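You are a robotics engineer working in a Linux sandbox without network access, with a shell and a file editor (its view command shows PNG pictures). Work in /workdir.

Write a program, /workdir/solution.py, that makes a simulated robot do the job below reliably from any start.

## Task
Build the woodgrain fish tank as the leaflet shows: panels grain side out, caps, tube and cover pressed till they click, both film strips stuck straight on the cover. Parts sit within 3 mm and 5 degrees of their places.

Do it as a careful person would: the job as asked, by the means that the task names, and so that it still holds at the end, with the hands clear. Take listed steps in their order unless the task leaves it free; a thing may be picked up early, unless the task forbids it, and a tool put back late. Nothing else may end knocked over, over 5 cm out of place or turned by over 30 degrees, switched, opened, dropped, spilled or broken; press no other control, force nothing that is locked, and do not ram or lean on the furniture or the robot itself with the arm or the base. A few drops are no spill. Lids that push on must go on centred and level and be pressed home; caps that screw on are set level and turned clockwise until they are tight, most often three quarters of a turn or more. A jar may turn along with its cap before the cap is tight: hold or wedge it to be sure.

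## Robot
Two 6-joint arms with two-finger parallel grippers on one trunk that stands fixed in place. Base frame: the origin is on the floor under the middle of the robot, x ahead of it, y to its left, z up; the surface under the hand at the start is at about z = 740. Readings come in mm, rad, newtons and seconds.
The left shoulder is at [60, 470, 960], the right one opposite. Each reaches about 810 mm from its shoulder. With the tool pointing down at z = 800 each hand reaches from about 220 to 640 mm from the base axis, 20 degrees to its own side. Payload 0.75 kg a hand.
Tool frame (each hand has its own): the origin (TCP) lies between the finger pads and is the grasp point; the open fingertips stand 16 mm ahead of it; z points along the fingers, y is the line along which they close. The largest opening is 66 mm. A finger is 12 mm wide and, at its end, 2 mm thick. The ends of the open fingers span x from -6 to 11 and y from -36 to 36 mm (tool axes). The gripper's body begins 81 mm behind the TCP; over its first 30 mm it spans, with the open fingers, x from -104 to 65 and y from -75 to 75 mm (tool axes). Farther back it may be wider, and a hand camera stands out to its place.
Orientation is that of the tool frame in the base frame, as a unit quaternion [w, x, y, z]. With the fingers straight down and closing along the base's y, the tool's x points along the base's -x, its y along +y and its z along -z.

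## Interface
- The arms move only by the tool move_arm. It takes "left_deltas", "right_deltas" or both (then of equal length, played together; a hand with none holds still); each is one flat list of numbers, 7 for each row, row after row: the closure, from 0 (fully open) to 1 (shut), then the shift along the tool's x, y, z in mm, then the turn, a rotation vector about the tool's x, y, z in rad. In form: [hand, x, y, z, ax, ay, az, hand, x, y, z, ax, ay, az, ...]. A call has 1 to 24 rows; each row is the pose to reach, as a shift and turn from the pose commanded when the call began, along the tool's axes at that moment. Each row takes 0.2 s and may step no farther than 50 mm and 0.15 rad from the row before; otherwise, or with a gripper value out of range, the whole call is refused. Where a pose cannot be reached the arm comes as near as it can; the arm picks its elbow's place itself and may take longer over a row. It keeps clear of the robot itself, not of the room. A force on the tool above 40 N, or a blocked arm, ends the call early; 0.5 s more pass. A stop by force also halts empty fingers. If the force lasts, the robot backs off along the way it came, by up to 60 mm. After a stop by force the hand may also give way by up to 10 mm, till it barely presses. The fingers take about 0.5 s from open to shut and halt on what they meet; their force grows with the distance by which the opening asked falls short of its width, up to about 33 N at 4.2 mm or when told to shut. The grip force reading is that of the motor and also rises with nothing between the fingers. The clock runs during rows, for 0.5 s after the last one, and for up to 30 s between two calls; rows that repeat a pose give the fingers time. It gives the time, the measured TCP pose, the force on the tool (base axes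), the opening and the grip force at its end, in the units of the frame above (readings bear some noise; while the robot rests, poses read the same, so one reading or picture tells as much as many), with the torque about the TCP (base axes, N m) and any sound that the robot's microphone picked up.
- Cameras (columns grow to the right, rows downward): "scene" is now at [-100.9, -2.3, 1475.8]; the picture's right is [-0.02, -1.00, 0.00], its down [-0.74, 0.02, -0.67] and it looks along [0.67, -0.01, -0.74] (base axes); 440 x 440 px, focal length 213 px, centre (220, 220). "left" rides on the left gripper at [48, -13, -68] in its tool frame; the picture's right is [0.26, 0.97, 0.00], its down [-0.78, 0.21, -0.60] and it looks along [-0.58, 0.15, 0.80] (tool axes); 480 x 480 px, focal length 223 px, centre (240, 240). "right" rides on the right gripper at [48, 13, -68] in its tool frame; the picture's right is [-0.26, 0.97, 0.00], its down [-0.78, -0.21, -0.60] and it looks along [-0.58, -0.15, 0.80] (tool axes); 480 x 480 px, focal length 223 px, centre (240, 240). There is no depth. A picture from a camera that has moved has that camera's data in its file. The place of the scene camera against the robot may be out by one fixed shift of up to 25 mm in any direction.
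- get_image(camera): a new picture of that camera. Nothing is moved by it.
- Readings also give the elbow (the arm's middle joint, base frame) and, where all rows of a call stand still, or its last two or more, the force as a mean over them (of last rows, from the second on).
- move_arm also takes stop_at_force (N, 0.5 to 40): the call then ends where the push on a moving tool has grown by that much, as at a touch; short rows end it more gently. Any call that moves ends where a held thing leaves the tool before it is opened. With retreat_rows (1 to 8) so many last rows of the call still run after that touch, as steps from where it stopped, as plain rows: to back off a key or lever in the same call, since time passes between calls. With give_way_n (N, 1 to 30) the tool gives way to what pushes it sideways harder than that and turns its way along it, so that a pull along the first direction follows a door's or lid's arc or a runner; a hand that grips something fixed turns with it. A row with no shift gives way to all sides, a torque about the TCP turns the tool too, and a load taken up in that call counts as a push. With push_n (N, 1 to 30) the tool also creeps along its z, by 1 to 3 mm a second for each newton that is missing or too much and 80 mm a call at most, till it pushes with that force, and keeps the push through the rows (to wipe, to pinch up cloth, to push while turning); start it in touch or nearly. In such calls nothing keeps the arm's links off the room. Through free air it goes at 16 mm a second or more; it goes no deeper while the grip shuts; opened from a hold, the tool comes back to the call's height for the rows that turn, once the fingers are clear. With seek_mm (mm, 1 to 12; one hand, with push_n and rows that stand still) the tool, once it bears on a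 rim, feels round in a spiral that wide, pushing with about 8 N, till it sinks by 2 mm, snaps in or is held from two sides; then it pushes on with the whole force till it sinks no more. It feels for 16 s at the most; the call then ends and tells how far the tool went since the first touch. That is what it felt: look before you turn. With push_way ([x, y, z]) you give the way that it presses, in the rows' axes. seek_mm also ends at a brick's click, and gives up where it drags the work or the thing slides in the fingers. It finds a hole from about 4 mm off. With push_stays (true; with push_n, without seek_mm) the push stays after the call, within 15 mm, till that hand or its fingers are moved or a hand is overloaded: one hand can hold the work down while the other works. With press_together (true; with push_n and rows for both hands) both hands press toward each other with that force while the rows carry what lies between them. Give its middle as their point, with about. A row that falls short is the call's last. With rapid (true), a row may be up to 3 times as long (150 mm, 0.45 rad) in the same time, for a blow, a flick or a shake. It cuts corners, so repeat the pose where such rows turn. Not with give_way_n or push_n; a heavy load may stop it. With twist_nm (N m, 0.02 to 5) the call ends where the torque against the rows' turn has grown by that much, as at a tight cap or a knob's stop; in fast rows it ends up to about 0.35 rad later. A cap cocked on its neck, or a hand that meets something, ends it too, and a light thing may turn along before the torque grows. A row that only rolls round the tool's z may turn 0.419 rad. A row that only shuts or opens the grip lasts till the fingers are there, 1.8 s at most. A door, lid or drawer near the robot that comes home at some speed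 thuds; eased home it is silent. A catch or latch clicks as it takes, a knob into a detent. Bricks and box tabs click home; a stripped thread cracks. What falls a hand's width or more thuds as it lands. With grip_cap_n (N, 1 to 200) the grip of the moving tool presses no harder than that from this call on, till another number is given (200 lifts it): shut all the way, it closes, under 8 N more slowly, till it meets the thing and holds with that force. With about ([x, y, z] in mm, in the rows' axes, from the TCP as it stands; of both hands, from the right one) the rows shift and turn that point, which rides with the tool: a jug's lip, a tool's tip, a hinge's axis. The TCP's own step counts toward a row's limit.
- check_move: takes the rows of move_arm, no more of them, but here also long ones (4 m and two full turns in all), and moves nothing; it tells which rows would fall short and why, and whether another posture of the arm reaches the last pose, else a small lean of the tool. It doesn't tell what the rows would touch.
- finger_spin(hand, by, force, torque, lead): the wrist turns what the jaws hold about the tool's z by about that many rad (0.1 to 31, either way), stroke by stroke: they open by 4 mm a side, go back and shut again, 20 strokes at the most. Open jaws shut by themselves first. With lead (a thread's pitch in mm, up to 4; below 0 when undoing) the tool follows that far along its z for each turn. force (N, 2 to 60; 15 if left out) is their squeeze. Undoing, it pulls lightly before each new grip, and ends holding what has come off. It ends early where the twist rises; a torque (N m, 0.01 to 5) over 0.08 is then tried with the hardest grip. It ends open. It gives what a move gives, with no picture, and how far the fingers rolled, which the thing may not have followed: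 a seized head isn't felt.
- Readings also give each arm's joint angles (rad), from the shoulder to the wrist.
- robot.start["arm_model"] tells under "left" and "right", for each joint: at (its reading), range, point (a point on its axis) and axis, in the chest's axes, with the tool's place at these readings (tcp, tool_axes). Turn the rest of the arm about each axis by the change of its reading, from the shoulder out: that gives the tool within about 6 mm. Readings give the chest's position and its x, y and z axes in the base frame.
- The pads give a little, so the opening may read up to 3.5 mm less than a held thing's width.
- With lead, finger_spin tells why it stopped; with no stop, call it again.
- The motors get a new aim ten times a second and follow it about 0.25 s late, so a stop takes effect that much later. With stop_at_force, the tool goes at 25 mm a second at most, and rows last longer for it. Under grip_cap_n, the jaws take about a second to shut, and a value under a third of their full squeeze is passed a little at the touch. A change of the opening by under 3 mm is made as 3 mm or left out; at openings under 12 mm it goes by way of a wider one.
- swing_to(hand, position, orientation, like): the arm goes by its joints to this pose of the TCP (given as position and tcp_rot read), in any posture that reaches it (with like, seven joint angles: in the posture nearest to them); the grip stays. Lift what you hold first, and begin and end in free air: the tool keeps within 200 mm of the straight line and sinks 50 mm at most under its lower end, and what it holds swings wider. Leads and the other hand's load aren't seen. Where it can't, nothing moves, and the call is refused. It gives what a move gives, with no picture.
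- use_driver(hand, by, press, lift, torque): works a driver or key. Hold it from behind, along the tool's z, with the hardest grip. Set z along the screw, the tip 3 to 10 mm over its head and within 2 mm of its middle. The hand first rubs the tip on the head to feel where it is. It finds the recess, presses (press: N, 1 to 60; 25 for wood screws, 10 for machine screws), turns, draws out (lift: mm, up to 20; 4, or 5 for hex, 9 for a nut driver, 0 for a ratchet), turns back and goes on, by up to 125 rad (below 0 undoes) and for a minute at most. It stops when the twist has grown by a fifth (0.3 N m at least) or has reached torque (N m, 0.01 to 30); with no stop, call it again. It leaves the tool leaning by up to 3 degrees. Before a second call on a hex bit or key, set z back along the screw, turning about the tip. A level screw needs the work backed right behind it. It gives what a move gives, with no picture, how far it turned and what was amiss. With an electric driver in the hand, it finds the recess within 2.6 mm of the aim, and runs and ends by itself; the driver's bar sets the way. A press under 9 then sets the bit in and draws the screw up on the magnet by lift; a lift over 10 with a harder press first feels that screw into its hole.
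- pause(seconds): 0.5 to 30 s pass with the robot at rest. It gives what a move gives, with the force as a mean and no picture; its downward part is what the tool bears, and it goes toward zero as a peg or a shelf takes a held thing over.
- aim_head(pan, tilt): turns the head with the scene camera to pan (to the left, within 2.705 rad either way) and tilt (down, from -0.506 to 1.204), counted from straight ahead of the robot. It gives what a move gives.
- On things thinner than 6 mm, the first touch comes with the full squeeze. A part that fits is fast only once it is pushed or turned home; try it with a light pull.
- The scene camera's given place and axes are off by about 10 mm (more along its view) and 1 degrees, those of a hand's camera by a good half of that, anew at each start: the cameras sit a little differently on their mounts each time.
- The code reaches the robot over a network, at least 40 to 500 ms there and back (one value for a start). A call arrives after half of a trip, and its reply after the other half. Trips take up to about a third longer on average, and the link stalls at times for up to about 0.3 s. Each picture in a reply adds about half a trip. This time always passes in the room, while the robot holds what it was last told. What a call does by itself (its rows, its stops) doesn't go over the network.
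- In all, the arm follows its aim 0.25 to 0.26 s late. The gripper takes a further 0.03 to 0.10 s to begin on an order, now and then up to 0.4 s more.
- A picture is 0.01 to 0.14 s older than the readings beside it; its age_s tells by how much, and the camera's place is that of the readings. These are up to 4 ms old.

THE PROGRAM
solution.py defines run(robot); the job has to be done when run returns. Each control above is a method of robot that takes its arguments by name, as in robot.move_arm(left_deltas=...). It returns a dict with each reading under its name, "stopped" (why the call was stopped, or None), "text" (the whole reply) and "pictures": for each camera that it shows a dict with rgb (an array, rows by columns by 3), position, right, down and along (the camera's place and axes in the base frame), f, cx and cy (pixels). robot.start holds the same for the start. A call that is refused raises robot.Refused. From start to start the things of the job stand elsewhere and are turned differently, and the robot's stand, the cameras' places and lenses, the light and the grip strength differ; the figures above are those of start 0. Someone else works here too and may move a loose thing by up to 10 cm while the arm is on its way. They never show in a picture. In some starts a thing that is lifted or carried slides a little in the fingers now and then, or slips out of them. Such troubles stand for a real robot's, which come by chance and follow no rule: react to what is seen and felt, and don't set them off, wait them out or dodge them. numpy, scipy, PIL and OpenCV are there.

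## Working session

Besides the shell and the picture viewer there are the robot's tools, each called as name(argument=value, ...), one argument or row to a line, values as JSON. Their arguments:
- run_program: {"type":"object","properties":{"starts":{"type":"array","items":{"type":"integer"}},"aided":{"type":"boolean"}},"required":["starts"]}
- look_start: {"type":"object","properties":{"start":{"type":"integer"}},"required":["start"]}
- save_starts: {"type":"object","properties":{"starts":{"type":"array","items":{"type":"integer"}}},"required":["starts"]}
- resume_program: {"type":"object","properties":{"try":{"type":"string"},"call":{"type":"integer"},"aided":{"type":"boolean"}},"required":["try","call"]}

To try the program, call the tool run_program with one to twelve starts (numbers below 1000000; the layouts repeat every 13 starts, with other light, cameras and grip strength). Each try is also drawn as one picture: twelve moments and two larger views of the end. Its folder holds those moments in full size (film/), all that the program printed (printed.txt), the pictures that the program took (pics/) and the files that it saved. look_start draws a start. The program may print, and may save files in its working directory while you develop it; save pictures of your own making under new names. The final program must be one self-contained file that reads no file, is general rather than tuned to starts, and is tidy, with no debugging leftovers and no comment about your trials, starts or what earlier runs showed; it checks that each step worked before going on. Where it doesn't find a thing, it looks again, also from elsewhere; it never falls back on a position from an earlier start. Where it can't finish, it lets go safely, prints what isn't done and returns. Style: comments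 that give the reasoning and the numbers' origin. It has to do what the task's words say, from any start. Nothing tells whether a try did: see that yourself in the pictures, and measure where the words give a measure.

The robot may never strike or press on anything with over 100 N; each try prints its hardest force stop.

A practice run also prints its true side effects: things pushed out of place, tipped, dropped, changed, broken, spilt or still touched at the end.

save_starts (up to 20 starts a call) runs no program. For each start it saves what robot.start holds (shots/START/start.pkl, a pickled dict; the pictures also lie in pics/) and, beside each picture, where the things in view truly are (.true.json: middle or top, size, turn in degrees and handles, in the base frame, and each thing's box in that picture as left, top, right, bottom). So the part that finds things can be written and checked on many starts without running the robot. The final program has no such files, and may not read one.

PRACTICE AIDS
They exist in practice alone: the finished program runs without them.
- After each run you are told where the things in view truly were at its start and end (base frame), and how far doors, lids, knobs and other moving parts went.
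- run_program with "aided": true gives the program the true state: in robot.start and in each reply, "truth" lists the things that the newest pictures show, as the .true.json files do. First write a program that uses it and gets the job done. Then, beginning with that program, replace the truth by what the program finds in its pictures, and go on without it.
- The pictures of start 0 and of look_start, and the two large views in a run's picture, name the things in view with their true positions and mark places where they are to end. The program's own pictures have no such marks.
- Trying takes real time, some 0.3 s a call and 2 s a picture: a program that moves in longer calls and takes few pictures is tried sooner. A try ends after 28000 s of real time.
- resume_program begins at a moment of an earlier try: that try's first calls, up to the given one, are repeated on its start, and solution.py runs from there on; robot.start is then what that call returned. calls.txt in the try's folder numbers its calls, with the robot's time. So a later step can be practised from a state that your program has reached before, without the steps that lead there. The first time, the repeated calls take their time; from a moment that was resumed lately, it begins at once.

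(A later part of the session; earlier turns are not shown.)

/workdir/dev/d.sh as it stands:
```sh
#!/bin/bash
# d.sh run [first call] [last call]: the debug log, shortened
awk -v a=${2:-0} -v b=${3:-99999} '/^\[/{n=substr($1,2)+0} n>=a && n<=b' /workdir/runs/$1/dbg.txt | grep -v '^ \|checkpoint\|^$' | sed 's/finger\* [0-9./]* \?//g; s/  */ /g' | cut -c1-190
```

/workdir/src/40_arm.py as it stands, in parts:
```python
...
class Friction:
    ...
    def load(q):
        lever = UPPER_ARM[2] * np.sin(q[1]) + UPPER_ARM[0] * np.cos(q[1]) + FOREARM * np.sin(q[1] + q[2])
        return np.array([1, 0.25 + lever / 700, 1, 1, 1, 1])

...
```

View /workdir/runs/026_start42/film.png

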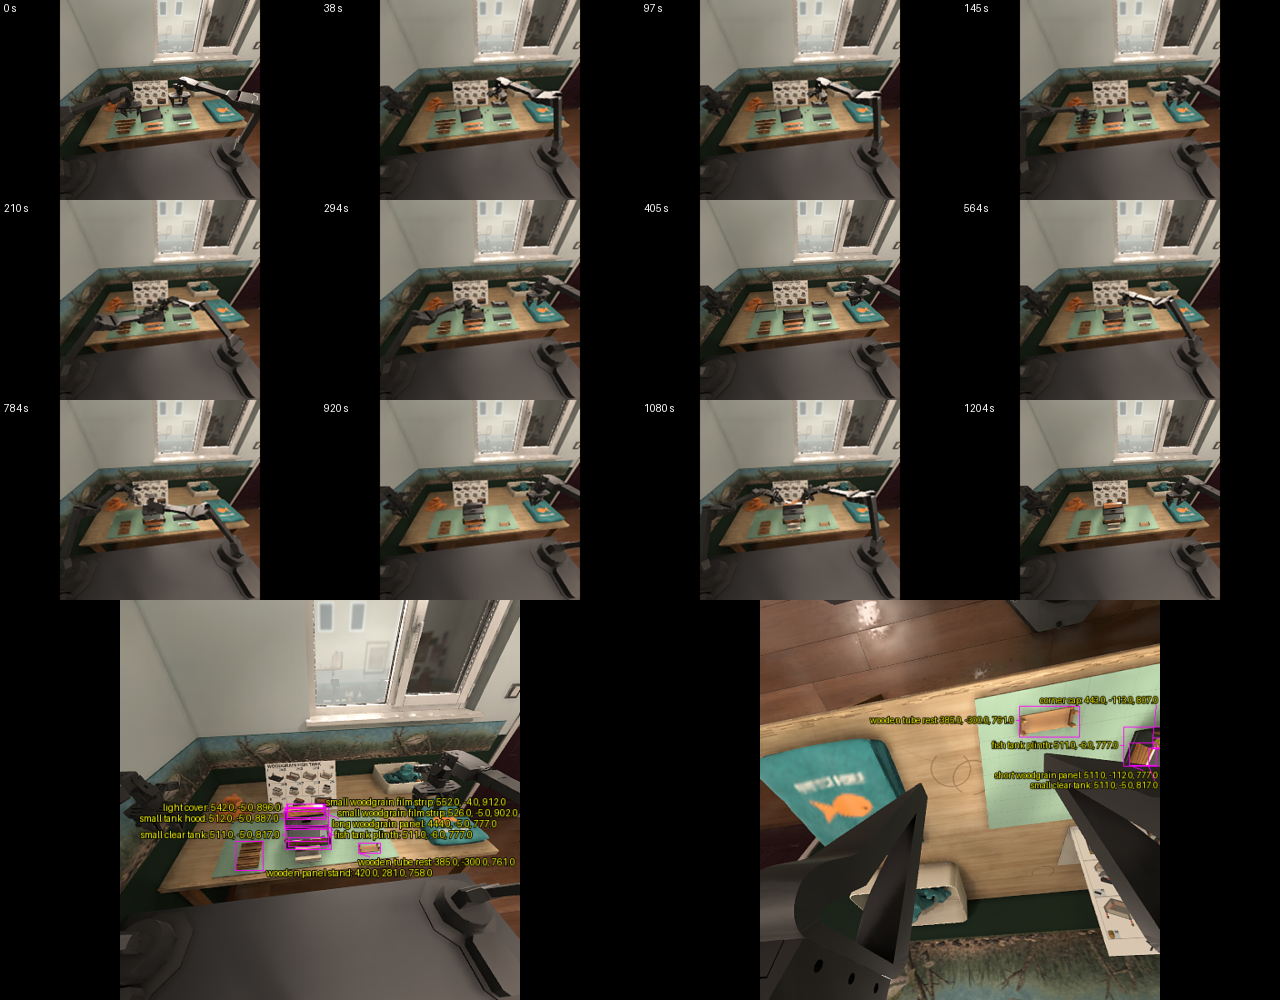

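```bash
cd /workdir && for s in 39 40 41 42 43 44; do echo "## $s"; grep -h 'TROUBLE\|>>\|LOST\|\] search' runs/026_start$s/dbg.txt | grep -v 'heard: a snap\|heard: a click' | cut -c1-170 | head -24; done
```

```text
## 39
[7] search
[108] TROUBLE the long panel won't go home
[110] TROUBLE no clear way
[248]   look r 0.95/567 cap* 0.75/4 film strip(LOST) 0.56/43
[256]   >> None | heard: snap
[260] search
[298]   >> None | heard: snap
[326]   >> None | heard: snap
[430]   >> stopped in row 14 (right hand): the force on the tool passed its limit at 40 N (the readings are from after the stop); the commanded pose is now the measured o
[432]   >> stopped in row 4 (right hand): the force on the tool passed its limit at 46 N (the readings are from after the stop); the commanded pose is now the measured on
[443]   >> stopped in row 7 (right hand): the force on the tool passed its limit at 45 N (the readings are from after the stop); the commanded pose is now the measured on
[443] TROUBLE stopped on the way
[444] TROUBLE no hand can take it there
[444] TROUBLE no hand can take it there
[444] TROUBLE no hand can take it there
[444] TROUBLE no hand can take it there
[444] TROUBLE no hand can take it there
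[445] TROUBLE no place to set down the cap
[445] TROUBLE no place to set down the cap
[445] TROUBLE no place to set down the cap
[445] TROUBLE no place to set down the cap
[445] TROUBLE no place to set down the cap
## 40
[7] search
[117]   look l 0.84/299 short panel* 0.93/57 short panel(LOST) 0.55/85
[117] search
[208]   >> None | heard: snap
[240]   >> None | heard: snap
[268]   >> None | heard: snap
[276] TROUBLE no room round the cap
[305]   >> None | heard: snap
[390]   >> None | heard: snap
[420]   >> None | heard: snap
[487] TROUBLE no room for a hand at the film strip's end
[487] TROUBLE no room for a hand at the film strip's end
## 41
[7] search
[195]   >> None | heard: snap
[223]   >> None | heard: snap
[255]   >> None | heard: snap
[282]   >> None | heard: snap
[368]   >> None | heard: snap
[396]   >> None | heard: snap
## 42
[7] search
[29] search
[101]   look l 0.70/532 board 0.05/37 plinth 0.67/9 long panel* 0.77/177 short panel(LOST) 0.30/50
[101] search
[157]   look r 0.96/642 finger* 0.39/23 short panel* 0.99/83 hood(LOST) 0.64/33
[168] search
[238]   >> None | heard: snap
[267]   >> None | heard: snap
[297]   >> None | heard: snap
[333]   >> None | heard: snap
[423]   >> None | heard: snap
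[449]   >> None | heard: snap
## 43
[7] search
[123]   look l 0.95/258 short panel* 0.98/115 short panel(LOST) 0.78/18
[123] search
[202]   >> None | heard: snap
[234]   >> None | heard: snap
[261]   >> None | heard: snap
[298]   >> None | heard: snap
[378]   >> None | heard: snap
[405]   >> None | heard: snap
## 44
[7] search
[124]   look l 0.95/433 finger* 0.38/8 short panel* 0.98/59 cap(LOST) 0.53/19
[134] search
[200]   >> None | heard: snap
[227]   >> None | heard: snap
[275]   >> None | heard: snap
[292] TROUBLE no hand can take it there
[306] TROUBLE no room round the cap
[307] TROUBLE no hand can take it there
[307] TROUBLE no hand can take it there
[307] TROUBLE no hand can take it there
[307] TROUBLE no hand can take it there
```

```bash
cd /workdir && dev/d.sh 026_start39 45 135 | grep -v 'look' | head -50; echo; dev/d.sh 026_start39 330 380 | head -60
```

```text
[48] clasp True width 17.7 off [-0.1 0. -0.1 0. 0.1 0. ] 
[54] ===== 2 advance long panel clock None
[54] plan_route long panel left 1.0 at [ 0. -20. 36.] dir [ 0. 0.5 -0.9] to [524. 13. 758.] 
[54] plan_route long panel left 2.4 at [ 0. -76. 36.] dir [ 0. 0.1 -1. ] to [524. 13. 758.] 
[54] pick long panel left
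[60] clasp True width 2.9 off [-0. 0. 0.5 0. -0.3 0. ] 2s
[62] plan_route long panel left 0.7 at [ 0. -20. 37.] dir [-0. 0.5 -0.9] to [523. 14. 758.] 
[62] insert left
[73] height 41.3 at [-0.3 3.1 35.3 -3.4 1.3 0.7] +-1.6 
[78] height 41.9 at [-2.4 1.1 33.3 -4.9 1.5 -0.5] +-1.5 
[83] height 41.9 at [-2. 1. 32.1 -5.6 0.9 -0.4] +-1.6 
[88] height 42.2 at [-1.7 -0.1 26. -9.2 0.8 -1.1] +-1.3 
[93] height 47.4 at [ -0.8 -2.4 25.2 -12.8 0.8 -1. ] +-5.2 
[98] height 50.6 at [-1.5 5.3 44.6 -3.4 1. -0.4] +-1.0 
[103] height 61.2 at [-4.7 9. 58.5 1.5 1.8 0.1] +-0.9 
[108] height 61.5 at [-6. 8.5 58.6 1.6 1.8 -0.2] +-0.9 
[108] TROUBLE the long panel won't go home
[109] plan_route long panel 
[109] plan_route long panel left 0.1 at [ -0. -41. 32.] dir [ 0. 1. -0.3] to [380. -80. 950.] + right 1.1 at [ 0. 35. 36.] dir [ 0. -0.6 -0.8] to [521. 17. 759.] 
[109] hand_over
[110] TROUBLE no clear way
[110] plan_route long panel 
[110] plan_route long panel left 0.1 at [ -0. -41. 32.] dir [ 0. 1. -0.3] to [380. -80. 950.] + right 1.1 at [ 0. 35. 36.] dir [ 0. -0.6 -0.8] to [521. 17. 759.] 
[110] hand_over
[117] clasp True width 2.9 off [-0.4 0. 0.5 0. -0.1 0. ] 
[120] plan_route long panel right 0.8 at [ 0. 36. 37.] dir [ 0. -0.6 -0.8] to [521. 17. 759.] 
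[120] insert right
[130] height 47.4 at [-1.1 -3.3 34.5 -7.4 -0.1 -0.2] +-1.0 
[135] height 26.3 at [-0.3 0.5 25.8 0.3 -0. 0.1] +-0.8 

[330] look l 0.89/596 film strip 0.64/14
[330] SEATED [-0.1 -0.1 0.4 0. 0. 0. ]
[330] ===== 9 advance cap clock None
[330] plan_route cap right 1.5 at [-15. 0. 12.] dir [ 0.8 0. -0.6] to [382. -94. 800.] 
[330] pick cap right
[334] look r 0.92/122
[339] clasp True width 14.3 off [-0.2 0. 0.4 0. -0.2 0. ] 
[341] look r 0.85/87 cap* 0.69/26
[341] plan_route cap right 0.4 at [-15. 0. 13.] dir [ 0.8 0. -0.6] to [382. -94. 800.] 
[341] insert right
[344] look r 0.91/387 cap* 0.62/24
[346] look l 0.95/574 cap* 0.78/18
[348] look r 0.88/274 cap* 0.59/29
[349] look l 0.96/556 cap* 0.81/16
[351] look l 0.96/541 cap* 0.82/17
[351] height 7.3 at [ 0.6 -0.7 7.3 -0.3 0.1 -0.3] +-1.8 
[352] push 4 tip [ 383.6 -100.3 812.6] force [ 1. -0.1 9.1] 6s
[353] push 6 tip [ 383.6 -100.4 812.5] force [ 1.7 0.6 11.2] 3s
[353] height 7.1 at [ 0.5 -0.5 7. -0.2 -0. -0.5] +-1.8 
[354] push 4 tip [ 383.3 -100.8 812.6] force [-1.3 -0.2 7.5] 6s
[355] push 6 tip [ 383.3 -100.8 812.5] force [ 1.4 0.3 10.9] 2s
[355] height 7.1 at [ 0.2 -0.1 7.1 0.1 -0.1 -0.4] +-1.8 
[356] push 4 tip [ 383.3 -101. 812.5] force [-0.6 -1.4 8.8] 5s
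[357] push 6 tip [ 383.4 -101. 812.5] force [ 1.3 1.3 11.4] 2s
[357] height 7.1 at [-0. -0.1 7.1 0.4 -0.1 -0.3] +-1.8 
[358] push 4 tip [ 383.4 -101.1 812.6] force [-0.5 -2.3 8.4] 6s
[359] push 6 tip [ 383.6 -101. 812.5] force [ 2.4 0.4 10.5] 2s
[359] height 7.1 at [-0. -0.2 7. 0.2 0.1 -0. ] +-1.8 
[360] push 4 tip [ 383.5 -100.9 812.5] force [-2.3 -4.9 10.5] 6s
[361] push 6 tip [ 383.8 -100.6 812.4] force [-1.2 1.1 10.7] 3s
[361] height 7.0 at [ 0.3 -0.6 6.9 0.1 0.3 -0.2] +-1.8 
[362] look l 0.96/537 cap* 0.71/14
[362] height 6.9 at [ 0.4 -0.5 6.9 -0. 0.1 -0.2] +-2.0 
[364] look r 0.87/275 cap* 0.44/27
[365] look l 0.96/549 cap* 0.88/17
[367] look l 0.95/533 cap* 0.80/15
[367] height 7.2 at [ 0.3 -2. 7.1 -0.7 0.2 -0.1] +-2.0 
[368] push 4 tip [384.5 -99.8 812.4] force [-0.2 0.4 9.1] 6s
[369] push 6 tip [384.4 -99.8 812.4] force [ 0.2 0.9 10.9] 2s
[369] height 6.8 at [ 0.1 -1.4 6.8 -0.2 0. -0.5] +-2.0 
[370] push 4 tip [ 384.1 -100.2 812.4] force [-0.6 -1.6 8.2] 6s
[371] push 6 tip [ 384.1 -100.2 812.3] force [ 2. 0.7 11.1] 3s
[371] height 6.7 at [-0.3 -1. 6.6 -0.1 -0.1 -0.5] +-2.0 
[372] push 4 tip [ 383.9 -100.6 812.4] force [ 0.1 -1.8 8. ] 6s
[373] push 6 tip [ 383.9 -100.4 812.3] force [ 2.2 0.4 10.2] 3s
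[373] height 6.7 at [-0.5 -0.8 6.7 0. -0.1 -0.4] +-2.0 
[374] push 4 tip [ 384.2 -100.1 812.4] force [-1.3 -4.2 11.7] 6s
[375] push 6 tip [384.4 -99.6 812.5] force [ 2.4 1.1 11.4] 2s
[375] height 6.9 at [ 0.3 -1.4 6.9 0.1 -0.1 -0.5] +-2.0 
[376] push 4 tip [ 383.9 -100.6 812.5] force [-1.8 -4.8 11. ] 6s
[377] push 6 tip [ 384.2 -100.1 812.5] force [ 3.2 1. 10.6] 3s
[377] height 6.8 at [-0.2 -1.1 6.8 0.2 0.1 -0.2] +-2.0 
[378] look l 0.96/538 cap* 0.62/13
[378] height 6.9 at [-0.6 -0.9 6.8 0.1 0.3 -0.2] +-2.1 
[380] look r 0.88/266 cap* 0.52/23
```

```bash
cd /workdir && cat dev/c.py dev/ov.py && python3 dev/ov.py 026_start39 3 440 341:held:50 348:held:60 351:held:50 341:held:50- 348:held:60- 351:held:50-
```

```text
import sys,pickle
D=pickle.load(open(f'/workdir/runs/{sys.argv[1]}/log.pkl','rb'))
for i in range(int(sys.argv[2]),int(sys.argv[3])+1):
    e=D['log'][i-1]; r=e['rep']
    print(i,e['name'],{k[0]:len(v)//7 for k,v in e['kw'].items() if 'deltas' in k},r.get('clock'),*[f"{s[0]} {r[s+'_position']} w{r[s+'_width']} g{r[s+'_gripper_force']} f{r[s+'_force']}" for s in ('left','right') if s+'_width' in r],[(t['centre'],t['yaw'],t['tilt']) for t in r.get('truth') or [] if len(sys.argv)>4 and sys.argv[4] in t['name']])
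# ov.py run cols size call[:name[:half]][-] ...   pictures with the fitted edges ('-' at the end: without)
exec(open('/workdir/dev/replay.py').read())
def setstate(b,snap):
    N=[n for n in b.nodes if len(snap)==len(b.nodes) or n is not b.platform]
    for n,(par,loc,q,found) in zip(N,snap):
        n.parent=None if par is None else N[par]; n.local=loc; n.found=found
        if q is not None: n.joints=q; n.weights=n.basis(q)
if __name__=="__main__":
  os.system("rm -f /workdir/v/a.png")
  D=load(sys.argv[1]); b,rig,head=make(D['start']); ims=[]; size=int(sys.argv[3])
  for a in sys.argv[4:]:
    plain=a.endswith('-'); i,*z=a.rstrip('-').split(':'); e=D['log'][int(i)-1]; (k,p),=e['rep']['pictures'].items()
    v=View(p,head if k=='scene' else getattr(rig,k).camera); setstate(b,e['after'] if 'after' in e else next(l['after'] for l in D['log'][int(i)::-1] if 'after' in l))
    B=[f for a_ in rig.arms for f in a_.fingers]+b.bodies(); crop=None; w=v.size
    if z:
        w=2*int(z[-1])
        if len(z)==3: u=[int(z[0]),int(z[1])]
        else:
            X=getattr(rig,z[0]).tool.pose[:3,3] if z[0] in SIDE else [apply(q.pose,q.middle) for q in b.parts if (q.hand if z[0]=='held' else z[0] in q.name)][0]
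            u=v.pixels(apply(inv(v.camera.pose),X)); u=u if k=='scene' else v.size-1-u
        crop=(*u,w)
    ims.append(overlay(b,v,p['rgb'],[] if plain else B,size/w,crop,flip=k!='scene',text=f'{i} {k[0]}')[:size,:size])
  sheet(ims,int(sys.argv[2]))
```

View /workdir/v/a.png

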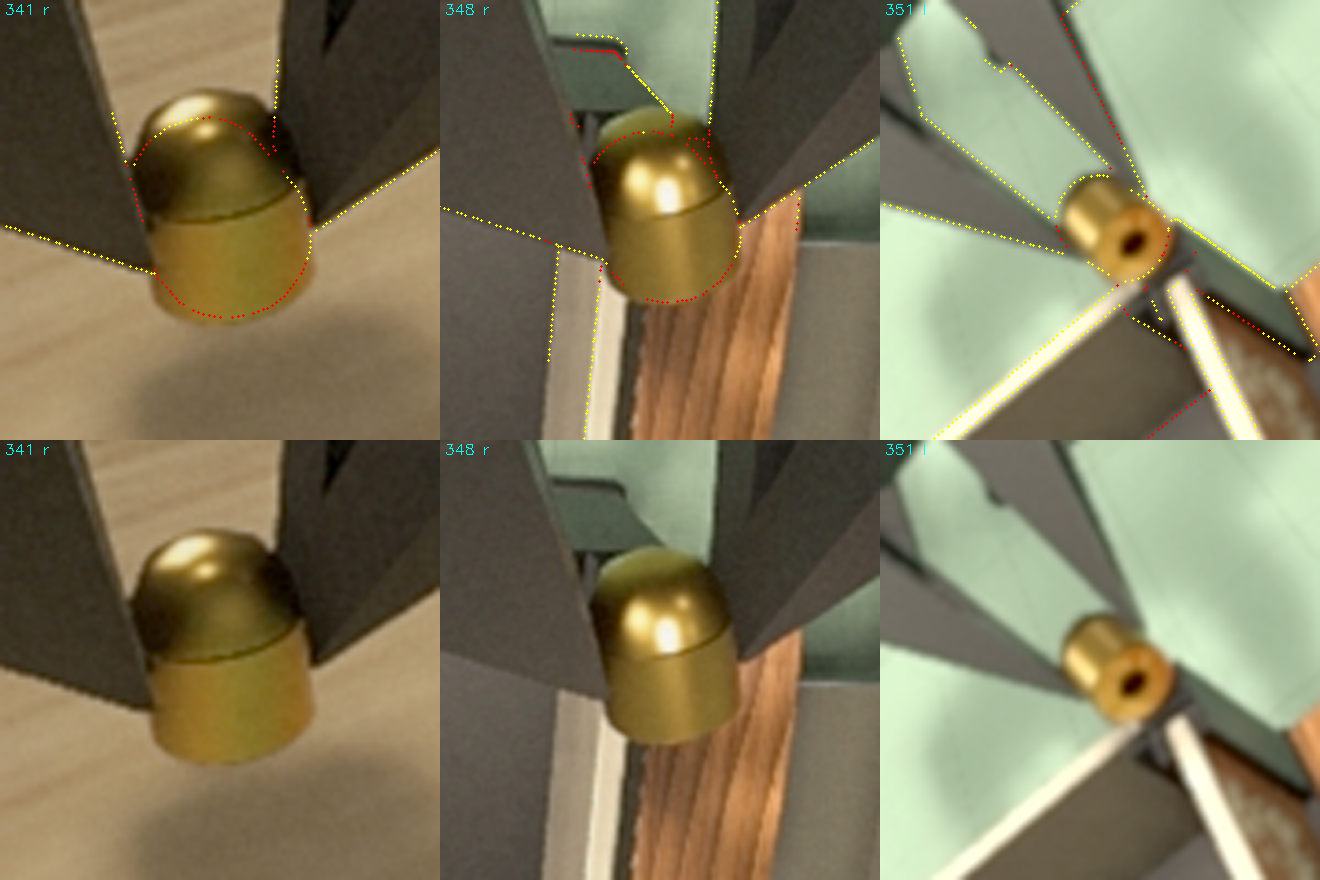

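```bash
cd /workdir && python3 - <<'E'
import pickle
D=pickle.load(open('runs/026_start39/log.pkl','rb'))
for i in (68,71,73,78,349,351,362):
    r=D['log'][i-1]['rep']
    print(i,[(t['name'][-6:],t['centre'],t['yaw'],t['tilt']) for t in r.get('truth') or [] if 'plinth' in t['name'] or (('cap' if i>200 else 'long') in t['name'] and t['centre'][2]>808)])
print([t for t in r['truth'] if 'cap' in t['name']][0])
E
cat src/25_parts.py | sed -n 1,75p
```

```text
68 [('plinth', [463.0, 15.0, 777.0], -91.0, 0), (' panel', [528.0, 13.0, 836.0], 89.0, 0)]
71 [('plinth', [463.0, 15.0, 777.0], -91.0, 0), (' panel', [528.0, 18.0, 822.0], 90.0, 4)]
73 [('plinth', [463.0, 15.0, 777.0], -91.0, 0), (' panel', [529.0, 18.0, 813.0], 89.0, 3)]
78 [('plinth', [463.0, 15.0, 777.0], -90.0, 0), (' panel', [531.0, 20.0, 811.0], 88.0, 4)]
349 [('plinth', [458.0, 14.0, 777.0], -91.0, 0), ('er cap', [391.0, -95.0, 818.0], 16.0, 89)]
351 [('plinth', [458.0, 14.0, 777.0], -91.0, 0), ('er cap', [390.0, -94.0, 812.0], 15.0, 90)]
362 [('plinth', [458.0, 14.0, 777.0], -91.0, 0), ('er cap', [390.0, -95.0, 812.0], 15.0, 90)]
{'name': 'corner cap', 'centre': [524.0, -95.0, 807.0], 'size': [16.0, 16.0, 19.0], 'yaw': -68.0, 'tilt': 0, 'foot_top_z': [798.0, 817.0]}
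# A thing's frame: the origin under its middle, x away from the robot and y to the
# left when it stands as in the leaflet. Outer sizes are the kit's and the task's;
# the details were measured in close pictures.

def finger_shape(sign):
    """A finger, from its gripping face. The pad can't be seen, and the root only hides things."""
    blade = [(x, y, 13.5) for x in (-0.4, 9.9) for y in (0.1, 0.4)]
    blade += [(-22, 5.9, -48.1), (-22, 25, -48.1), (19.5, 6.2, -36.1), (19.5, 23.3, -36.1)]
    root = [(x, y, z) for x, z in ((19, -34), (26, -42), (28, -50), (25, -58), (-23, -45), (-25, -90), (18, -90))
            for y in (4.5, 24.5 if z > -40 else 29)]
    return [Piece(np.array(blade) * [1, sign, 1], "shade"),
            box(span(6), (0, 2 * sign), (0, 16), "unknown", glass=True),
            Piece(np.array(root) * [1, sign, 1], "unknown", edges=False)]


def palm_shape(side):
    """The fingers' rail, the motor, the block on the back, the camera and the wrist."""
    blocks = (((-30, 29), span(75), (-118, -81)), ((-27, 30), span(20), (-165, -118)),
              ((-104, -27), span(42), (-152, -100)), ((38, 65), span(12, -14 * SIDE[side]), (-88, -63)))
    return [box(*block, "unknown", edges=False) for block in blocks] + [
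        lathe([(38, -235), (38, -160)], "unknown", sides=8, edges=False)]


def forearm_shape():
    """From the wrist back to the elbow."""
    return [lathe([(42, -FOREARM), (42, 0)], "unknown", sides=8, edges=False)]


BOARD = np.array([170.0, 430.0])  # half sizes of the green board
TABLE = -9.0  # the table's top, from the board's


def board_shape():
    return [box(span(BOARD[0]), span(BOARD[1]), (TABLE, 0), lit("board", "table"), creases=True)]


def table_shape():
    """The table, as far as it matters round the board."""
    return [box((-190, 430), (-600, 520), (-50, TABLE), "table", edges=False)]


def platform_shape():
    """What the arms stand on, in the base frame; check_move refuses poses up to x = 182 and z = 836."""
    return [box((-300, 195), span(700), (600, 850), "unknown", glass=True)]


def leaflet_shape():
    """It leans on its stand like a tent."""
    return [Piece([(x, y, z) for x, z in ((-96, 0), (0, 265), (96, 0)) for y in span(210)], "white", edges=False)]


RACK_SLOTS = (-57, -19, 19, 57)


def rack_shape():
    return [box(span(72), span(50), (0, 8), "wood", edges=False)] + [
        box(span(2.5, x + side), span(50), (8, 18), "wood", edges=False) for x in RACK_SLOTS for side in (-5, 5)]


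def block_shape():
    return [box(span(40), span(60), (0, 23.5), "unknown", edges=False)]


def rest_shape():
    return [box(span(18), span(50), (0, 8), "wood", edges=False)] + [
        box(span(4, x), span(4, y), (8, 25), "wood", edges=False) for x in (-13, 13) for y in (-44, 44)]


FOLD, TAB = 66.0, 22.0  # where a film strip's end bends, and its length from there


def strip_shape(bend):
    """Its grained face. The ends are bent up by so many degrees; on the block they droop."""
    end = apply(shift(y=FOLD) @ turn(0, bend * DEG), list(itertools.product(span(13.5), (0, TAB), (0.2, 0.5))))
    return [box(span(13.5), span(FOLD), (0.2, 0.5), "grain"), Piece(end, "grain"), Piece(end * [1, -1, 1], "grain")]
```

```bash
cd /workdir && cat src/50_find.py; sed -n 76,140p src/25_parts.py
```

```text
# ----------------------------------------------------------------------------
# Finding things anew, by colour. This gives a pose to a few millimetres, near
# enough for the edges to take over.
# ----------------------------------------------------------------------------

CAST = 0.4  # how far a camera's colour cast may shift a hue


def likeness(tones, colour, slack=0.0):
    """From 0 to 1. Shade and glare change a surface's brightness by a factor of about 1.6."""
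    miss = tones - TONES[colour]
    return np.exp(-0.5 * ((miss[..., 0] / 0.5) ** 2 + (miss[..., 1:] ** 2).sum(-1) / (SPREADS[colour] + slack) ** 2))


def find_board(bench, view):
    """The board is the green rectangle of its size on the table (z = 740 by the task)."""
    cell, height = 5.0, 740 - TABLE
    x, y = np.meshgrid(np.arange(100, 900, cell), np.arange(-750, 750, cell), indexing="ij")
    size = np.rint(2 * BOARD / cell).astype(int)

    def within(values, more):
        return ndimage.uniform_filter(values, size + more) * np.prod(size + more)

    options = []
    for yaw in np.arange(-15, 16, 1.5) * DEG:
        frame = shift(500, 0, height) @ turn(2, yaw) @ shift(-500)
        tones = tone(view.colours(view.pixels(apply(inv(view.camera.pose) @ frame, np.stack([x, y, 0 * x], -1)))))
        green = likeness(tones, COLOUR["board"], CAST) - likeness(tones, COLOUR["table"], CAST)
        # The rim counts most: the middle is covered with things, and the table shows all round.
        score = 2 * within(green, 0) - 0.8 * within(green, -12) - within(green, 10)
        best = np.unravel_index(score.argmax(), score.shape)
        options.append((score[best], frame @ shift(x[best], y[best])))
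    bench.board.put(None, max(options, key=lambda option: option[0])[1], [30, 30, 4, 0.2, 0.2, 2])


class Sight:
    """A view kept for later, pinned to the board, with what the known things should show in it."""

    STEP = 2

    def __init__(self, bench, view):
        self.view = copy.copy(view)
        self.view.camera = next(bench.viewpoints)
        self.view.camera.put(view.camera, np.eye(4), np.zeros(6))
        self.view.camera.hand_to(bench.board)
        self.view.hands = [(piece, inv(view.camera.pose) @ body.pose)
                           for body in bench.solids() if body.hand for piece in body.pieces]
        self.grid = np.stack(np.meshgrid(*[np.arange(0.0, view.size, self.STEP)] * 2), -1)
        self.predict(bench)
        tones = tone(view.colours(self.grid))
        plain = np.isfinite(self.depth) & np.isin(self.colour, [COLOUR["board"], COLOUR["table"]])
        self.tones = tones - np.median((tones - TONES[self.colour])[plain], 0)

    def predict(self, bench):
        self.depth, self.colour = np.full(self.grid.shape[:2], np.inf), np.zeros(self.grid.shape[:2], int)
        self.draw(self.view.hands)
        for body in bench.solids():
            if not body.hand:
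                self.add(body)

    def add(self, body):
        self.draw([(piece, inv(self.view.camera.pose) @ body.pose) for piece in body.pieces])

    def draw(self, placed):
        depth, colour = (a.reshape(self.depth.shape) for a in cast(self.view, placed, self.grid.reshape(-1, 2)))
        self.depth, self.colour = np.minimum(depth, self.depth), np.where(depth < self.depth, colour, self.colour)

    def votes(self, colours):
        """Per pixel: 1 for one of these colours that no known thing accounts for, -0.5 for any other."""
        match = np.max([likeness(self.tones, colour) for colour in colours], 0)
        known = np.maximum(likeness(self.tones, self.colour), likeness(self.tones, COLOUR["table"]))
        return np.where(match > 0.08, match > 2 * known, -0.5)

    def gather(self, votes, points, radius):
        """The votes for points (in the board's frame) on a thing of that radius. Hidden points
        get none, and a thing that would be under 24 pixels across gets fewer."""
        points = apply(inv(self.view.camera.local), points)
        pixels, depth = self.view.pixels(points), np.maximum(points[..., 2], 1)
        u, v = np.moveaxis(np.clip(np.rint(pixels / self.STEP), 0, len(votes) - 1).astype(int), -1, 0)
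        weight = np.minimum(radius * self.view.f / depth / 12, 1) ** 3
        return votes[v, u] * weight * (self.view.inside(pixels) & (self.depth[v, u] > depth - 6))


def settle(part, pose):
    """A large thing that reaches over the board's edge tips till it lies as low as it can."""
    if part.small:
        return pose
    x, y, z = apply(pose, part.skin).T
    levers = np.stack([np.ones_like(x), y - pose[1, 3], pose[0, 3] - x], 1)
    rise, about_x, about_y = linprog([1, 0, 0], -levers, z - ground(x, y), bounds=[span(-TABLE), span(0.15), span(0.15)]).x
    return shift(*pose[:3, 3]) @ twist([0, 0, rise, about_x, about_y, 0]) @ shift(*-pose[:3, 3]) @ pose


def likely_poses(part, sights):
    """The poses at rest in which the part's surface gathers most votes from all sights:
    for each of the best few places, a list of the ways in which it may lie there."""
    cell = float(np.clip(part.radius / 30, 3, 10))
    x, y = np.meshgrid(np.arange(-190, 430, cell), np.arange(-600, 520, cell), indexing="ij")
    shown = {body: [piece for piece in body.pieces if not piece.glass] for body in part.group}
    colours = {colour for pieces in shown.values() for piece in pieces for colour in piece.colours} - {COLOUR["unknown"]}
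    votes = [sight.votes(colours) for sight in sights]
    points = np.vstack([apply(inv(part.pose) @ body.pose, skin(pieces, max(part.radius / 12, 3)))
                        for body, pieces in shown.items()])
    floor = ground(x, y)
    if part.small:
        # Its outline is blurred into what lies round it, so only its core counts.
        floor, points = part.world.floor(x, y), part.middle + 0.65 * (points - part.middle)

    @functools.lru_cache(None)
    def layer(level):
        places = np.stack([x, y, floor + level * cell], -1)
        return sum(sight.gather(vote, places, part.radius) for sight, vote in zip(sights, votes)).astype(np.float32)

    rim = int(1.5 * part.radius / cell) + 2
    totals = np.zeros((len(part.rests), *np.add(x.shape, 2 * rim)), np.float32)
    for rest, total in zip(part.rests, totals):
        for i, j, level in np.rint(apply(rest, points) / cell).astype(int):
            total[rim - i:rim - i + x.shape[0], rim - j:rim - j + x.shape[1]] += layer(level)
    totals = totals[:, rim:-rim, rim:-rim] / len(points)
    best = totals.max(0)
    for _ in range(4):
        near = np.hypot(x - x.flat[best.argmax()], y - y.flat[best.argmax()]) < 10 + part.radius / 2
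        places, scores = np.stack([x[near], y[near], floor[near]], 1), totals[:, near]
        poses = []
        for k in np.argsort(-scores.max(1)):
            pose = shift(*places[scores[k].argmax()]) @ part.rests[k]
            if scores[k].max() > scores.max() - 0.6 and all(np.trace(pose[:3, :3].T @ other[:3, :3]) < 2.6 for other in poses):
                poses.append(pose)
        yield [settle(part, pose) for pose in poses[:9]]
        best[near] = -np.inf


def tally(supports):
    """The share of found edge points among several supports, and their number."""
    shares, counts = np.array([(0, 0), *supports], float).T
    return shares @ counts / max(counts.sum(), 1), counts.sum()


def try_poses(part, poses, sights):
    """Fits the part's edges from each pose and keeps the best, if the sights bear it out."""
    bench, group, results = part.world, part.group, []
    saved = bench.save()
    part.mark(True)
    sigmas = [3, 3, 0.7, 0.5, 0.5, 20] if part.small else [5, 5, 3, 2.5, 2.5, 4]
    for pose in poses:
        bench.restore(saved)
        part.put(bench.board, pose, sigmas, inv(pose) @ shift(*apply(pose, part.middle)))
        views = sorted((sight.view for sight in sights), key=lambda view: -len(bench.marks(view, group).owner))
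        for view in views[:4]:
            bench.fit(view, group)
        share, count = tally(support for view in views[:4] for support in bench.support(view, group).values())
        # Where it is a close call, a thing more likely stands than lies.
        results.append((share + 0.05 * pose[2, 2], share, count, bench.save(), views[4:]))
    _, share, count, fitted, unused = max(results, key=lambda result: result[0])
    part.mark(share > 0.72 and count > 12)
    bench.restore(fitted if part.found else saved)
    for view in unused if part.found else ():
        bench.fit(view, group)
    return part.found


def find(part, sights):
    """Tries the part where it last was, if that is known, and then wherever its colour shows."""
    board = part.world.board
    if part is part.world.leaflet:
        # It only has to be kept clear of; its colour places it well enough for that.
        part.put(board, next(likely_poses(part, sights))[0], np.zeros(6))
        part.mark(True)
    else:
        last = [] if part.small or np.allclose(part.local, np.eye(4)) else [[inv(board.pose) @ part.pose]]
        any(try_poses(part, poses, sights) for poses in itertools.chain(last, likely_poses(part, sights)))
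    for sight, body in itertools.product(sights, part.group if part.found else ()):
        sight.add(body)




def panel_shape(length):
    """The grain faces -x."""
    def paint(normal):
        return "pale" if normal[2] > 0.5 else "grain side" if normal[0] < -0.5 else "pale side"
    return [box(span(2), span(length / 2), (0, 40), paint, creases=True)]


POSTS = [(67.5 * sx, 107.5 * sy) for sx in (1, -1) for sy in (1, -1)]
FLOOR, POST_TOP = 8.0, 48.0


def plinth_shape():
    """A floor and four posts, each with a peg and with two grooves, 6 mm wide and deep."""
    pieces = [box(span(75), span(115), (0, FLOOR), BLACK, 1.0)]
    for x, y in POSTS:
        for xs, ys in ((span(6), span(6)), ((-6, -3), (-12, 6)), ((3, 6), (-12, 6)),
                       ((-12, 6), (-6, -3)), ((-12, 6), (3, 6))):
            pieces.append(box(x + np.sign(x) * np.array(xs), y + np.sign(y) * np.array(ys),
                              (FLOOR - 1, POST_TOP), BLACK, 1.0))
        pieces.append(lathe([(2.9, 47), (2.9, 55), (2, 56)], BLACK, shift(x, y), 12))
    return pieces


def tank_shape():
    """Only the black rim shows reliably; the glass is there to be kept clear of."""
    walls = [wall for s in (-1, 1) for wall in (((s * 60, s * 57), span(100)), (span(60), (s * 100, s * 97)))]
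    return ([box(*wall, (110, 120), "shade") for wall in walls]
            + [box(*wall, (0, 110), "unknown", glass=True) for wall in walls])


HANDLE, PADS, LAMP = -30.0, 30.0, 35.0  # their places behind the hood's middle


def hood_shape():
    """Lip, plate, handle and reflector; at each end a pad for the cover, a socket and a clip."""
    pieces = [box(span(56), span(96), (0, 5), "shade", edges=False),
              box(span(62), span(102), (4.2, 9), BLACK, 1.2),
              box(span(5.8, HANDLE), span(21.8), (8, 26.7), BLACK, 1.0),
              box(span(16, PADS), span(66), (8, 9.3), "silver")]
    for s in (-1, 1):
        pieces += [box(span(24, PADS), (s * 69, s * 92), (9, 13), "dark", edges=False),
                   box(span(11, LAMP), (s * 69, s * 78), (12, 31), lit("white", "unknown"), 0.5)]
        pieces += [box(span(2.5, LAMP + x), span(3, s * 58), (8, 25), "unknown", edges=False) for x in span(10.5)]
    return pieces


def cover_shape():
    outline = ((28, 0), (28, 30), (-6, 30), (-28, 8), (-28, 0))
    return [Piece([(x, y, z) for x, z in outline for y in span(95)], BLACK, creases=True)]


def tube_shape():
    """Its origin is the middle of its axis."""
    return [lathe([(radius, first), (radius, last)], paint, turn(0, np.pi / 2), 24)
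            for radius, first, last, paint in ((7.5, -58, 58, "white"), (8, 58, 68, "unknown"), (8, -68, -58, "unknown"))]


def cap_shape():
    dome = [(7.6 * np.cos(a), 12 + 7.2 * np.sin(a)) for a in np.array([0, 20, 40, 60, 80]) * DEG]
    return [lathe([(7.1, 0), (7.6, 0.5), *dome], "gold")]
```

```bash
cd /workdir && cat src/30_vision.py
```

```text
# ----------------------------------------------------------------------------
# One Kalman filter holds all that is uncertain: the errors of the arms'
# readings, the cameras' mounts and the pose of each thing on what carries it.
# Pictures update it through the things' edges. So whatever one picture shows
# together is known well against each other, whatever the readings' errors are.
# ----------------------------------------------------------------------------

class Node:
    """A frame that rides on its parent, with six states for the error of its pose."""

    size, found = 6, True

    def __init__(self, world, name, parent=None, local=np.eye(4), pieces=()):
        self.world, self.name, self.parent, self.pieces = world, name, parent, list(pieces)
        self.local = local.copy()
        self.states = world.enrol(self)

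    @property
    def pose(self):
        return self.local if self.parent is None else self.parent.pose @ self.local

    def gain(self):
        """The frame's twist in the base for a change of each state."""
        G = np.zeros((6, len(self.world.cov))) if self.parent is None else self.parent.gain()
        G[:, self.states] = adjoint(self.pose)[:, :self.size]
        return G

    def nudge(self, change):
        self.local = self.local @ twist(change)

    def doubt(self, sigmas, about=np.eye(4)):
        """It may have moved by about so much (mm and degrees, in a frame on it)."""
        root = adjoint(about) * sigmas * [1, 1, 1, DEG, DEG, DEG]
        self.world.cov[self.states, self.states] += root @ root.T

    def put(self, parent, local, sigmas, about=np.eye(4)):
        """Starts anew from a pose on a parent."""
        self.parent, self.local = parent, local.copy()
        self.world.cov[self.states, :] = self.world.cov[:, self.states] = 0
        self.doubt(sigmas, about)

    def hand_to(self, parent):
        """Changes the carrier, keeping the pose and all that is known of it."""
        F = np.eye(len(self.world.cov))
        F[self.states] = np.linalg.solve(adjoint(self.pose), self.gain() - parent.gain())
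        self.parent, self.local = parent, inv(parent.pose) @ self.pose
        self.world.cov = F @ self.world.cov @ F.T

    @property
    def hand(self):
        """The tool that carries it, if any."""
        return self if isinstance(self, Tool) else self.parent and self.parent.hand

    def rides_on(self, other):
        return self is other or (self.parent is not None and self.parent.rides_on(other))


class Fixture(Node):
    """A frame whose pose on its parent is known exactly."""

    size = 0

    def nudge(self, change):
        pass


class Tool(Node):
    """The true tool frame: the read joint angles plus errors in three groups.

    Six fixed offsets, four sags in proportion to the weight's lever about a
    joint, and six loose angles (play, load) that are renewed as the arm moves.
    The offsets' 0.04 rad each add up to the 2 to 6 degrees that the robot is said to be off."""

    size = 16
    LOOSE = np.array([1.5, 1.5, 2.5, 3, 3, 3.5]) * 1e-3

    def __init__(self, world, side):
        stand = Node(world, side + " shoulder", None, shift(*shoulder(side)))
        stand.doubt([2, 2, 2, 0.4, 0.4, 0])
        super().__init__(world, side + " hand", stand)
        self.side, self.joints, self.local = side, np.zeros(6), np.zeros(self.size)
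        self.weights = self.basis(self.joints)
        world.cov[self.states, self.states] = np.diag(np.r_[np.full(6, 0.04), np.full(4, 0.01), self.LOOSE] ** 2)

    def basis(self, q):
        levers = -jacobian(self.side, q, apply(forward(self.side, q), [0, 0, -110]))[2]
        return np.hstack([np.eye(6), np.diag(levers / [1, 500, 300, 100, 100, 1])[:, 1:5], np.eye(6)])

    @property
    def origin(self):
        return self.parent.pose @ shift(*-shoulder(self.side))

    @property
    def angles(self):
        return self.joints + self.weights @ self.local

    @property
    def pose(self):
        return self.origin @ forward(self.side, self.angles)

    def gain(self):
        G = self.parent.gain()
        G[:, self.states] = jacobian(self.side, self.angles, np.zeros(3)) @ self.weights
        return G

    def nudge(self, change):
        self.local = self.local + change

    def loosen(self, share):
        """Lets so much of what is known of each loose angle lapse."""
        loose = np.arange(self.states.stop - 6, self.states.stop)
        keep = np.sqrt(1 - np.clip(share, 0, 1)) * np.ones(6)
        cov = self.world.cov
        cov[loose, :] *= keep[:, None]
        cov[:, loose] *= keep
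        cov[loose, loose] += (1 - keep ** 2) * self.LOOSE ** 2
        self.local = self.local * np.r_[np.ones(self.size - 6), keep]

    def moved_to(self, q):
        self.loosen(1 - np.exp(-np.abs(q - self.joints).max() / 0.3))
        self.joints, self.weights = q, self.basis(q)


class View:
    """A picture and the camera's node."""

    def __init__(self, picture, camera):
        self.camera, self.f = camera, picture["f"]
        self.centre = np.array([picture["cx"], picture["cy"]]) - 0.5
        self.image = cv2.GaussianBlur(picture["rgb"].astype(np.float32), (0, 0), 0.6)
        self.size = len(self.image)
        self.hands = None  # for a view that is kept: the hands' pieces, where they were in it

    def pixels(self, points):
        """Pixels of points given in the camera's frame."""
        return points[..., :2] / np.maximum(points[..., 2:], 1e-3) * self.f + self.centre

    def rays(self, pixels):
        flat = (pixels - self.centre) / self.f
        return np.concatenate([flat, np.ones_like(flat[..., :1])], -1)

    def inside(self, pixels, border=3):
        return ((pixels > border) & (pixels < self.size - 1 - border)).all(-1)

    def colours(self, pixels):
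        grid = pixels.astype(np.float32)
        return cv2.remap(self.image, grid[..., 0], grid[..., 1], cv2.INTER_LINEAR, borderMode=cv2.BORDER_REPLICATE)


# Log RGB to brightness and two hues. The hues weigh more, as shadows leave them alone.
OPPONENT = np.array([[1 / 3, 1 / 3, 1 / 3], [2.5, -2.5, 0], [0.75, 0.75, -1.5]])


def tone(rgb):
    return np.log(np.asarray(rgb, np.float32) + 12) @ OPPONENT.T


TONES = tone([rgb for rgb, _ in COLOURS.values()])
SPREADS = np.array([spread for _, spread in COLOURS.values()])


def cast(view, placed, pixels):
    """Depth and colour of the first piece on the ray of each pixel."""
    rays = view.rays(pixels)
    depth, colour = np.full(len(rays), np.inf), np.full(len(rays), COLOUR["unknown"])
    for piece, T in placed:
        corners = apply(T, piece.points)
        if piece.glass or corners[:, 2].max() < 5:
            continue
        near = np.arange(len(rays))
        if corners[:, 2].min() > 5:
            spots = view.pixels(corners)
            (left, top), (right, bottom) = spots.min(0), spots.max(0)
            u, v = pixels.T
            near = np.flatnonzero((u >= left) & (u <= right) & (v >= top) & (v <= bottom))
        if not len(near):
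            continue
        normals = piece.normals @ T[:3, :3].T
        slope = rays[near] @ normals.T + 1e-12
        reach = (normals @ T[:3, 3] - piece.offsets) / slope
        entries = np.where(slope < 0, reach, -np.inf)
        enter, leave = entries.max(1), np.where(slope > 0, reach, np.inf).min(1)
        hit = (enter < leave) & (enter > 0) & (enter < depth[near])
        depth[near[hit]] = enter[hit]
        colour[near[hit]] = piece.colours[entries[hit].argmax(1)]
    return depth, colour


class Marks:
    """Points on the edges that a view should show, with the change of tone across each."""

    def __init__(self, view, bodies, others, spacing):
        to_camera = inv(view.camera.pose)
        frames = {body: to_camera @ body.pose for body in [*bodies, *others]}
        ends, owner = [np.zeros((0, 2, 3))], [np.zeros(0, int)]
        for i, body in enumerate(bodies):
            eye = inv(frames[body])[:3, 3]
            for piece in body.pieces:
                front = (piece.normals @ eye + piece.offsets > 0)[piece.faces]
                shown = front.any(1) if piece.creases else front[:, 0] != front[:, 1]
                ends.append(apply(frames[body], piece.ends[shown]))
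                owner.append(np.full(shown.sum(), i))
        ends, owner = np.concatenate(ends), np.concatenate(owner)

        # Walk along the edges in fine steps and keep a point every `spacing` pixels.
        way = ends[:, 1] - ends[:, 0]
        counts = np.ceil(np.linalg.norm(way, axis=1) / 0.6).astype(int)
        edge = np.repeat(np.arange(len(ends)), counts)
        step = way[edge] / counts[edge, None]
        points = ends[edge, 0] + step * (np.arange(len(edge)) - (np.cumsum(counts) - counts)[edge] + 0.5)[:, None]
        pixels = view.pixels(points)
        along = view.pixels(points + step) - pixels
        length = np.linalg.norm(along, axis=1) * (view.inside(pixels) & (points[:, 2] > 15))
        keep = np.flatnonzero(np.diff(np.cumsum(length) // spacing, prepend=0))
        points, pixels, along, owner = points[keep], pixels[keep], unit(along[keep]), owner[edge[keep]]
        across = along[:, ::-1] * [1, -1]

        # An edge counts where nothing hides it and no second one, nearly as strong, runs right beside it.
        probes = pixels + np.array([-1.6, -0.15, 0, 0.15, 1.6])[:, None, None] * across
        placed = [(piece, T) for body, T in frames.items() for piece in body.pieces] + (view.hands or [])
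        depth, colour = (a.reshape(5, -1) for a in cast(view, placed, probes.reshape(-1, 2)))
        steps = np.diff(TONES[colour[[0, 1, 3, 4]]], axis=0)
        before, here, after = np.linalg.norm(steps, axis=2)
        keep = ((depth[2] > points[:, 2] - 0.7) & (here > 0.35) & (np.maximum(before, after) < 0.55 * here)
                & (colour != COLOUR["unknown"]).all(0))
        self.view, self.bodies = view, bodies
        self.points, self.pixels, self.along, self.across, self.owner, self.change = (
            a[keep] for a in (points, pixels, along, across, owner, steps.sum(0)))
        # An edge between two faces of one material may vanish with the light, so missing it tells nothing.
        self.sure = np.linalg.norm(self.change * [0.4, 1, 1], axis=1) > 0.32

    def slopes(self):
        """Pixels across the edge for a change of each state."""
        camera = self.view.camera
        pose, (x, y, z) = camera.pose, self.points.T
        a, b = self.across.T
        push = np.stack([a, b, -(a * x + b * y) / z], 1) * (self.view.f / z)[:, None] @ pose[:3, :3].T
        wrench = np.hstack([push, np.cross(apply(pose, self.points), push)])
        base = camera.gain()
        H = np.zeros((len(wrench), base.shape[1]))
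        for i, body in enumerate(self.bodies):
            H[self.owner == i] = wrench[self.owner == i] @ (body.gain() - base)
        return H

    def matches(self, reach):
        """For each pixel within `reach` across each edge: the exact place of a step
        of tone that peaks there, and how well (0 to 1) it suits the expected one."""
        steps = np.arange(-reach - 2, reach + 3)
        line = self.pixels[:, None] + steps[:, None] * self.across[:, None]
        rgb = sum(self.view.colours(line + k * self.along[:, None]) for k in (-1.3, 0, 1.3)) / 3
        way, size = unit(self.change), np.linalg.norm(self.change, axis=1)[:, None]
        level = (rgb * (way @ OPPONENT / (rgb.mean(1) + 12))[:, None]).sum(2)
        slope = level[:, 2:] - level[:, :-2]
        before, here, after = slope[:, :-2], slope[:, 1:-1], slope[:, 2:]
        place = steps[2:-2] + 0.5 * (after - before) / np.maximum(2 * here - before - after, 1e-6)
        tones = tone(rgb)
        jump = tones[:, 4:] - tones[:, :-4]
        rise = (jump * way[:, None]).sum(2)
        likeness = rise / (np.linalg.norm(jump, axis=2) + 1e-6)
        quality = np.clip((rise - 0.1) / (0.35 * size + 1e-6), 0, 1) * np.clip((likeness - 0.3) / 0.4, 0, 1)
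        peak = (here > before) & (here >= after) & (here > 0.03) & self.view.inside(line[:, 2:-2], 1)
        return np.where(peak, place, 0), quality * peak


class World:
    def __init__(self):
        self.nodes, self.cov = [], np.zeros((0, 0))
        self.random = np.random.default_rng(0)

    def enrol(self, node):
        self.nodes.append(node)
        self.cov = np.pad(self.cov, (0, node.size))
        return slice(len(self.cov) - node.size, len(self.cov))

    def save(self):
        return self.cov.copy(), [(node.parent, node.local) for node in self.nodes]

    def restore(self, saved):
        self.cov = saved[0].copy()
        for node, (parent, local) in zip(self.nodes, saved[1]):
            node.parent, node.local = parent, local

    def nudge(self, change):
        for node in self.nodes:
            node.nudge(change[node.states])

    def solids(self):
        return [node for node in self.nodes if node.pieces and node.found]

    def marks(self, view, bodies, spacing=4.0):
        return Marks(view, bodies, [body for body in self.solids() if view.hands is None or not body.hand], spacing)

    def search(self, marks, moved):
        """The change of the states that lays most edges on suitable steps of tone.

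        A cloud of guesses from the filter's own spread is drawn ever tighter round
        the best ones, on scores that are blurred ever less."""
        H = marks.slopes()
        values, vectors = np.linalg.eigh(self.cov)
        root = vectors * np.sqrt(np.maximum(values, 0))
        U, S, Vt = np.linalg.svd(H @ root, full_matrices=False)
        count = int(np.clip((S > np.sqrt(len(H))).sum(), 1, 8))
        U, S, Vt = U[:, :count], S[:count], Vt[:count]
        spread = S / np.sqrt(len(H))
        if np.linalg.norm(spread) < 1.2:
            return 0 * moved
        # The few edges that lie across the many count for more: they alone fix that direction.
        weights = (U ** 2).sum(1) ** 0.7
        reach = int(np.clip(4 * np.linalg.norm(spread), 8, 60))
        quality, rows, before = marks.matches(reach)[1], np.arange(len(H)), (H @ moved) @ U / S
        guesses = self.random.normal(size=(1500, count)) * np.linspace(0, 1.3, 1500)[:, None]
        for blur in np.geomspace(max(spread[0] / 2.5, 1.5), 1.0, 7):
            ramp = np.arange(-int(2.5 * blur), int(2.5 * blur) + 1)
            scores = ndimage.grey_dilation(np.log(quality + 1e-4), structure=-0.5 * (ramp[None] / blur) ** 2)
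            scores = np.pad(np.exp(scores), ((0, 0), (1, 1)))
            at = np.clip(np.rint(guesses @ (U * S).T).astype(int) + reach + 1, 0, 2 * reach + 2)
            total = scores[rows, at] @ weights / weights.sum() - 0.003 * ((guesses + before) ** 2).sum(1)
            best = guesses[np.argsort(-total)[:30]]
            jitter = self.random.normal(size=(600, count)) * np.minimum(blur / spread / np.sqrt(count), 0.6)
            guesses = np.vstack([best, np.tile(best, (20, 1)) + jitter])
        return root @ Vt.T @ best[0]

    def fit(self, view, bodies):
        """Updates the filter from the edges of these bodies. Gives each one's support:
        the share of its expected edge points that the picture shows, and their number."""
        moved = np.zeros(len(self.cov))
        identity = np.eye(len(moved))
        information = 0 * identity
        # After a large step the marks lie beside other stretches of their edges, so the search is repeated.
        for _ in range(3):
            marks = self.marks(view, bodies, 6.0)
            if len(marks.owner) < 6:
                break
            change = self.search(marks, moved)
            small = np.abs(marks.slopes() @ change).max() < 5
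            self.nudge(change)
            moved = moved + change
            if small:
                break
        for widths in ((3.0, 2.5, 2.0, 1.5), (1.5, 1.2, 1.0, 0.8), (0.8, 0.7)):
            marks = self.marks(view, bodies)
            if not len(marks.owner):
                return {body: (0.0, 0) for body in bodies}
            H = marks.slopes()
            place, quality = marks.matches(int(3 * widths[0]) + 1)
            change = 0 * moved
            for width in widths:
                miss = place - (H @ change)[:, None]
                pull = quality * np.exp(-0.5 * (miss / width) ** 2)
                total = pull.sum(1)
                # Errors along an edge go together, so a point counts as if it were
                # 1.2 pixels off, not the 0.2 that its own noise would give.
                weight = total / (total + 0.2) / max(1.2, width) ** 2
                target = (pull * place).sum(1) / (total + 1e-9) + H @ moved
                information = H.T @ (H * weight[:, None])
                change = np.linalg.solve(identity + self.cov @ information, self.cov @ (H.T @ (weight * target))) - moved
            self.nudge(change)
            moved = moved + change
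        cov = np.linalg.solve(identity + self.cov @ information, self.cov)
        self.cov = (cov + cov.T) / 2
        return self.support(view, bodies)

    def support(self, view, bodies, within=1.2):
        marks = self.marks(view, bodies)
        if not len(marks.owner):
            return {body: (0.0, 0) for body in bodies}
        place, quality = marks.matches(int(within) + 1)
        found = ((np.abs(place) < within) & (quality > 0.3)).any(1)
        counts = np.bincount(marks.owner, marks.sure, len(bodies))
        shares = np.bincount(marks.owner, found & marks.sure, len(bodies)) / np.maximum(counts, 1)
        return {body: (shares[i], counts[i]) for i, body in enumerate(bodies)}
```

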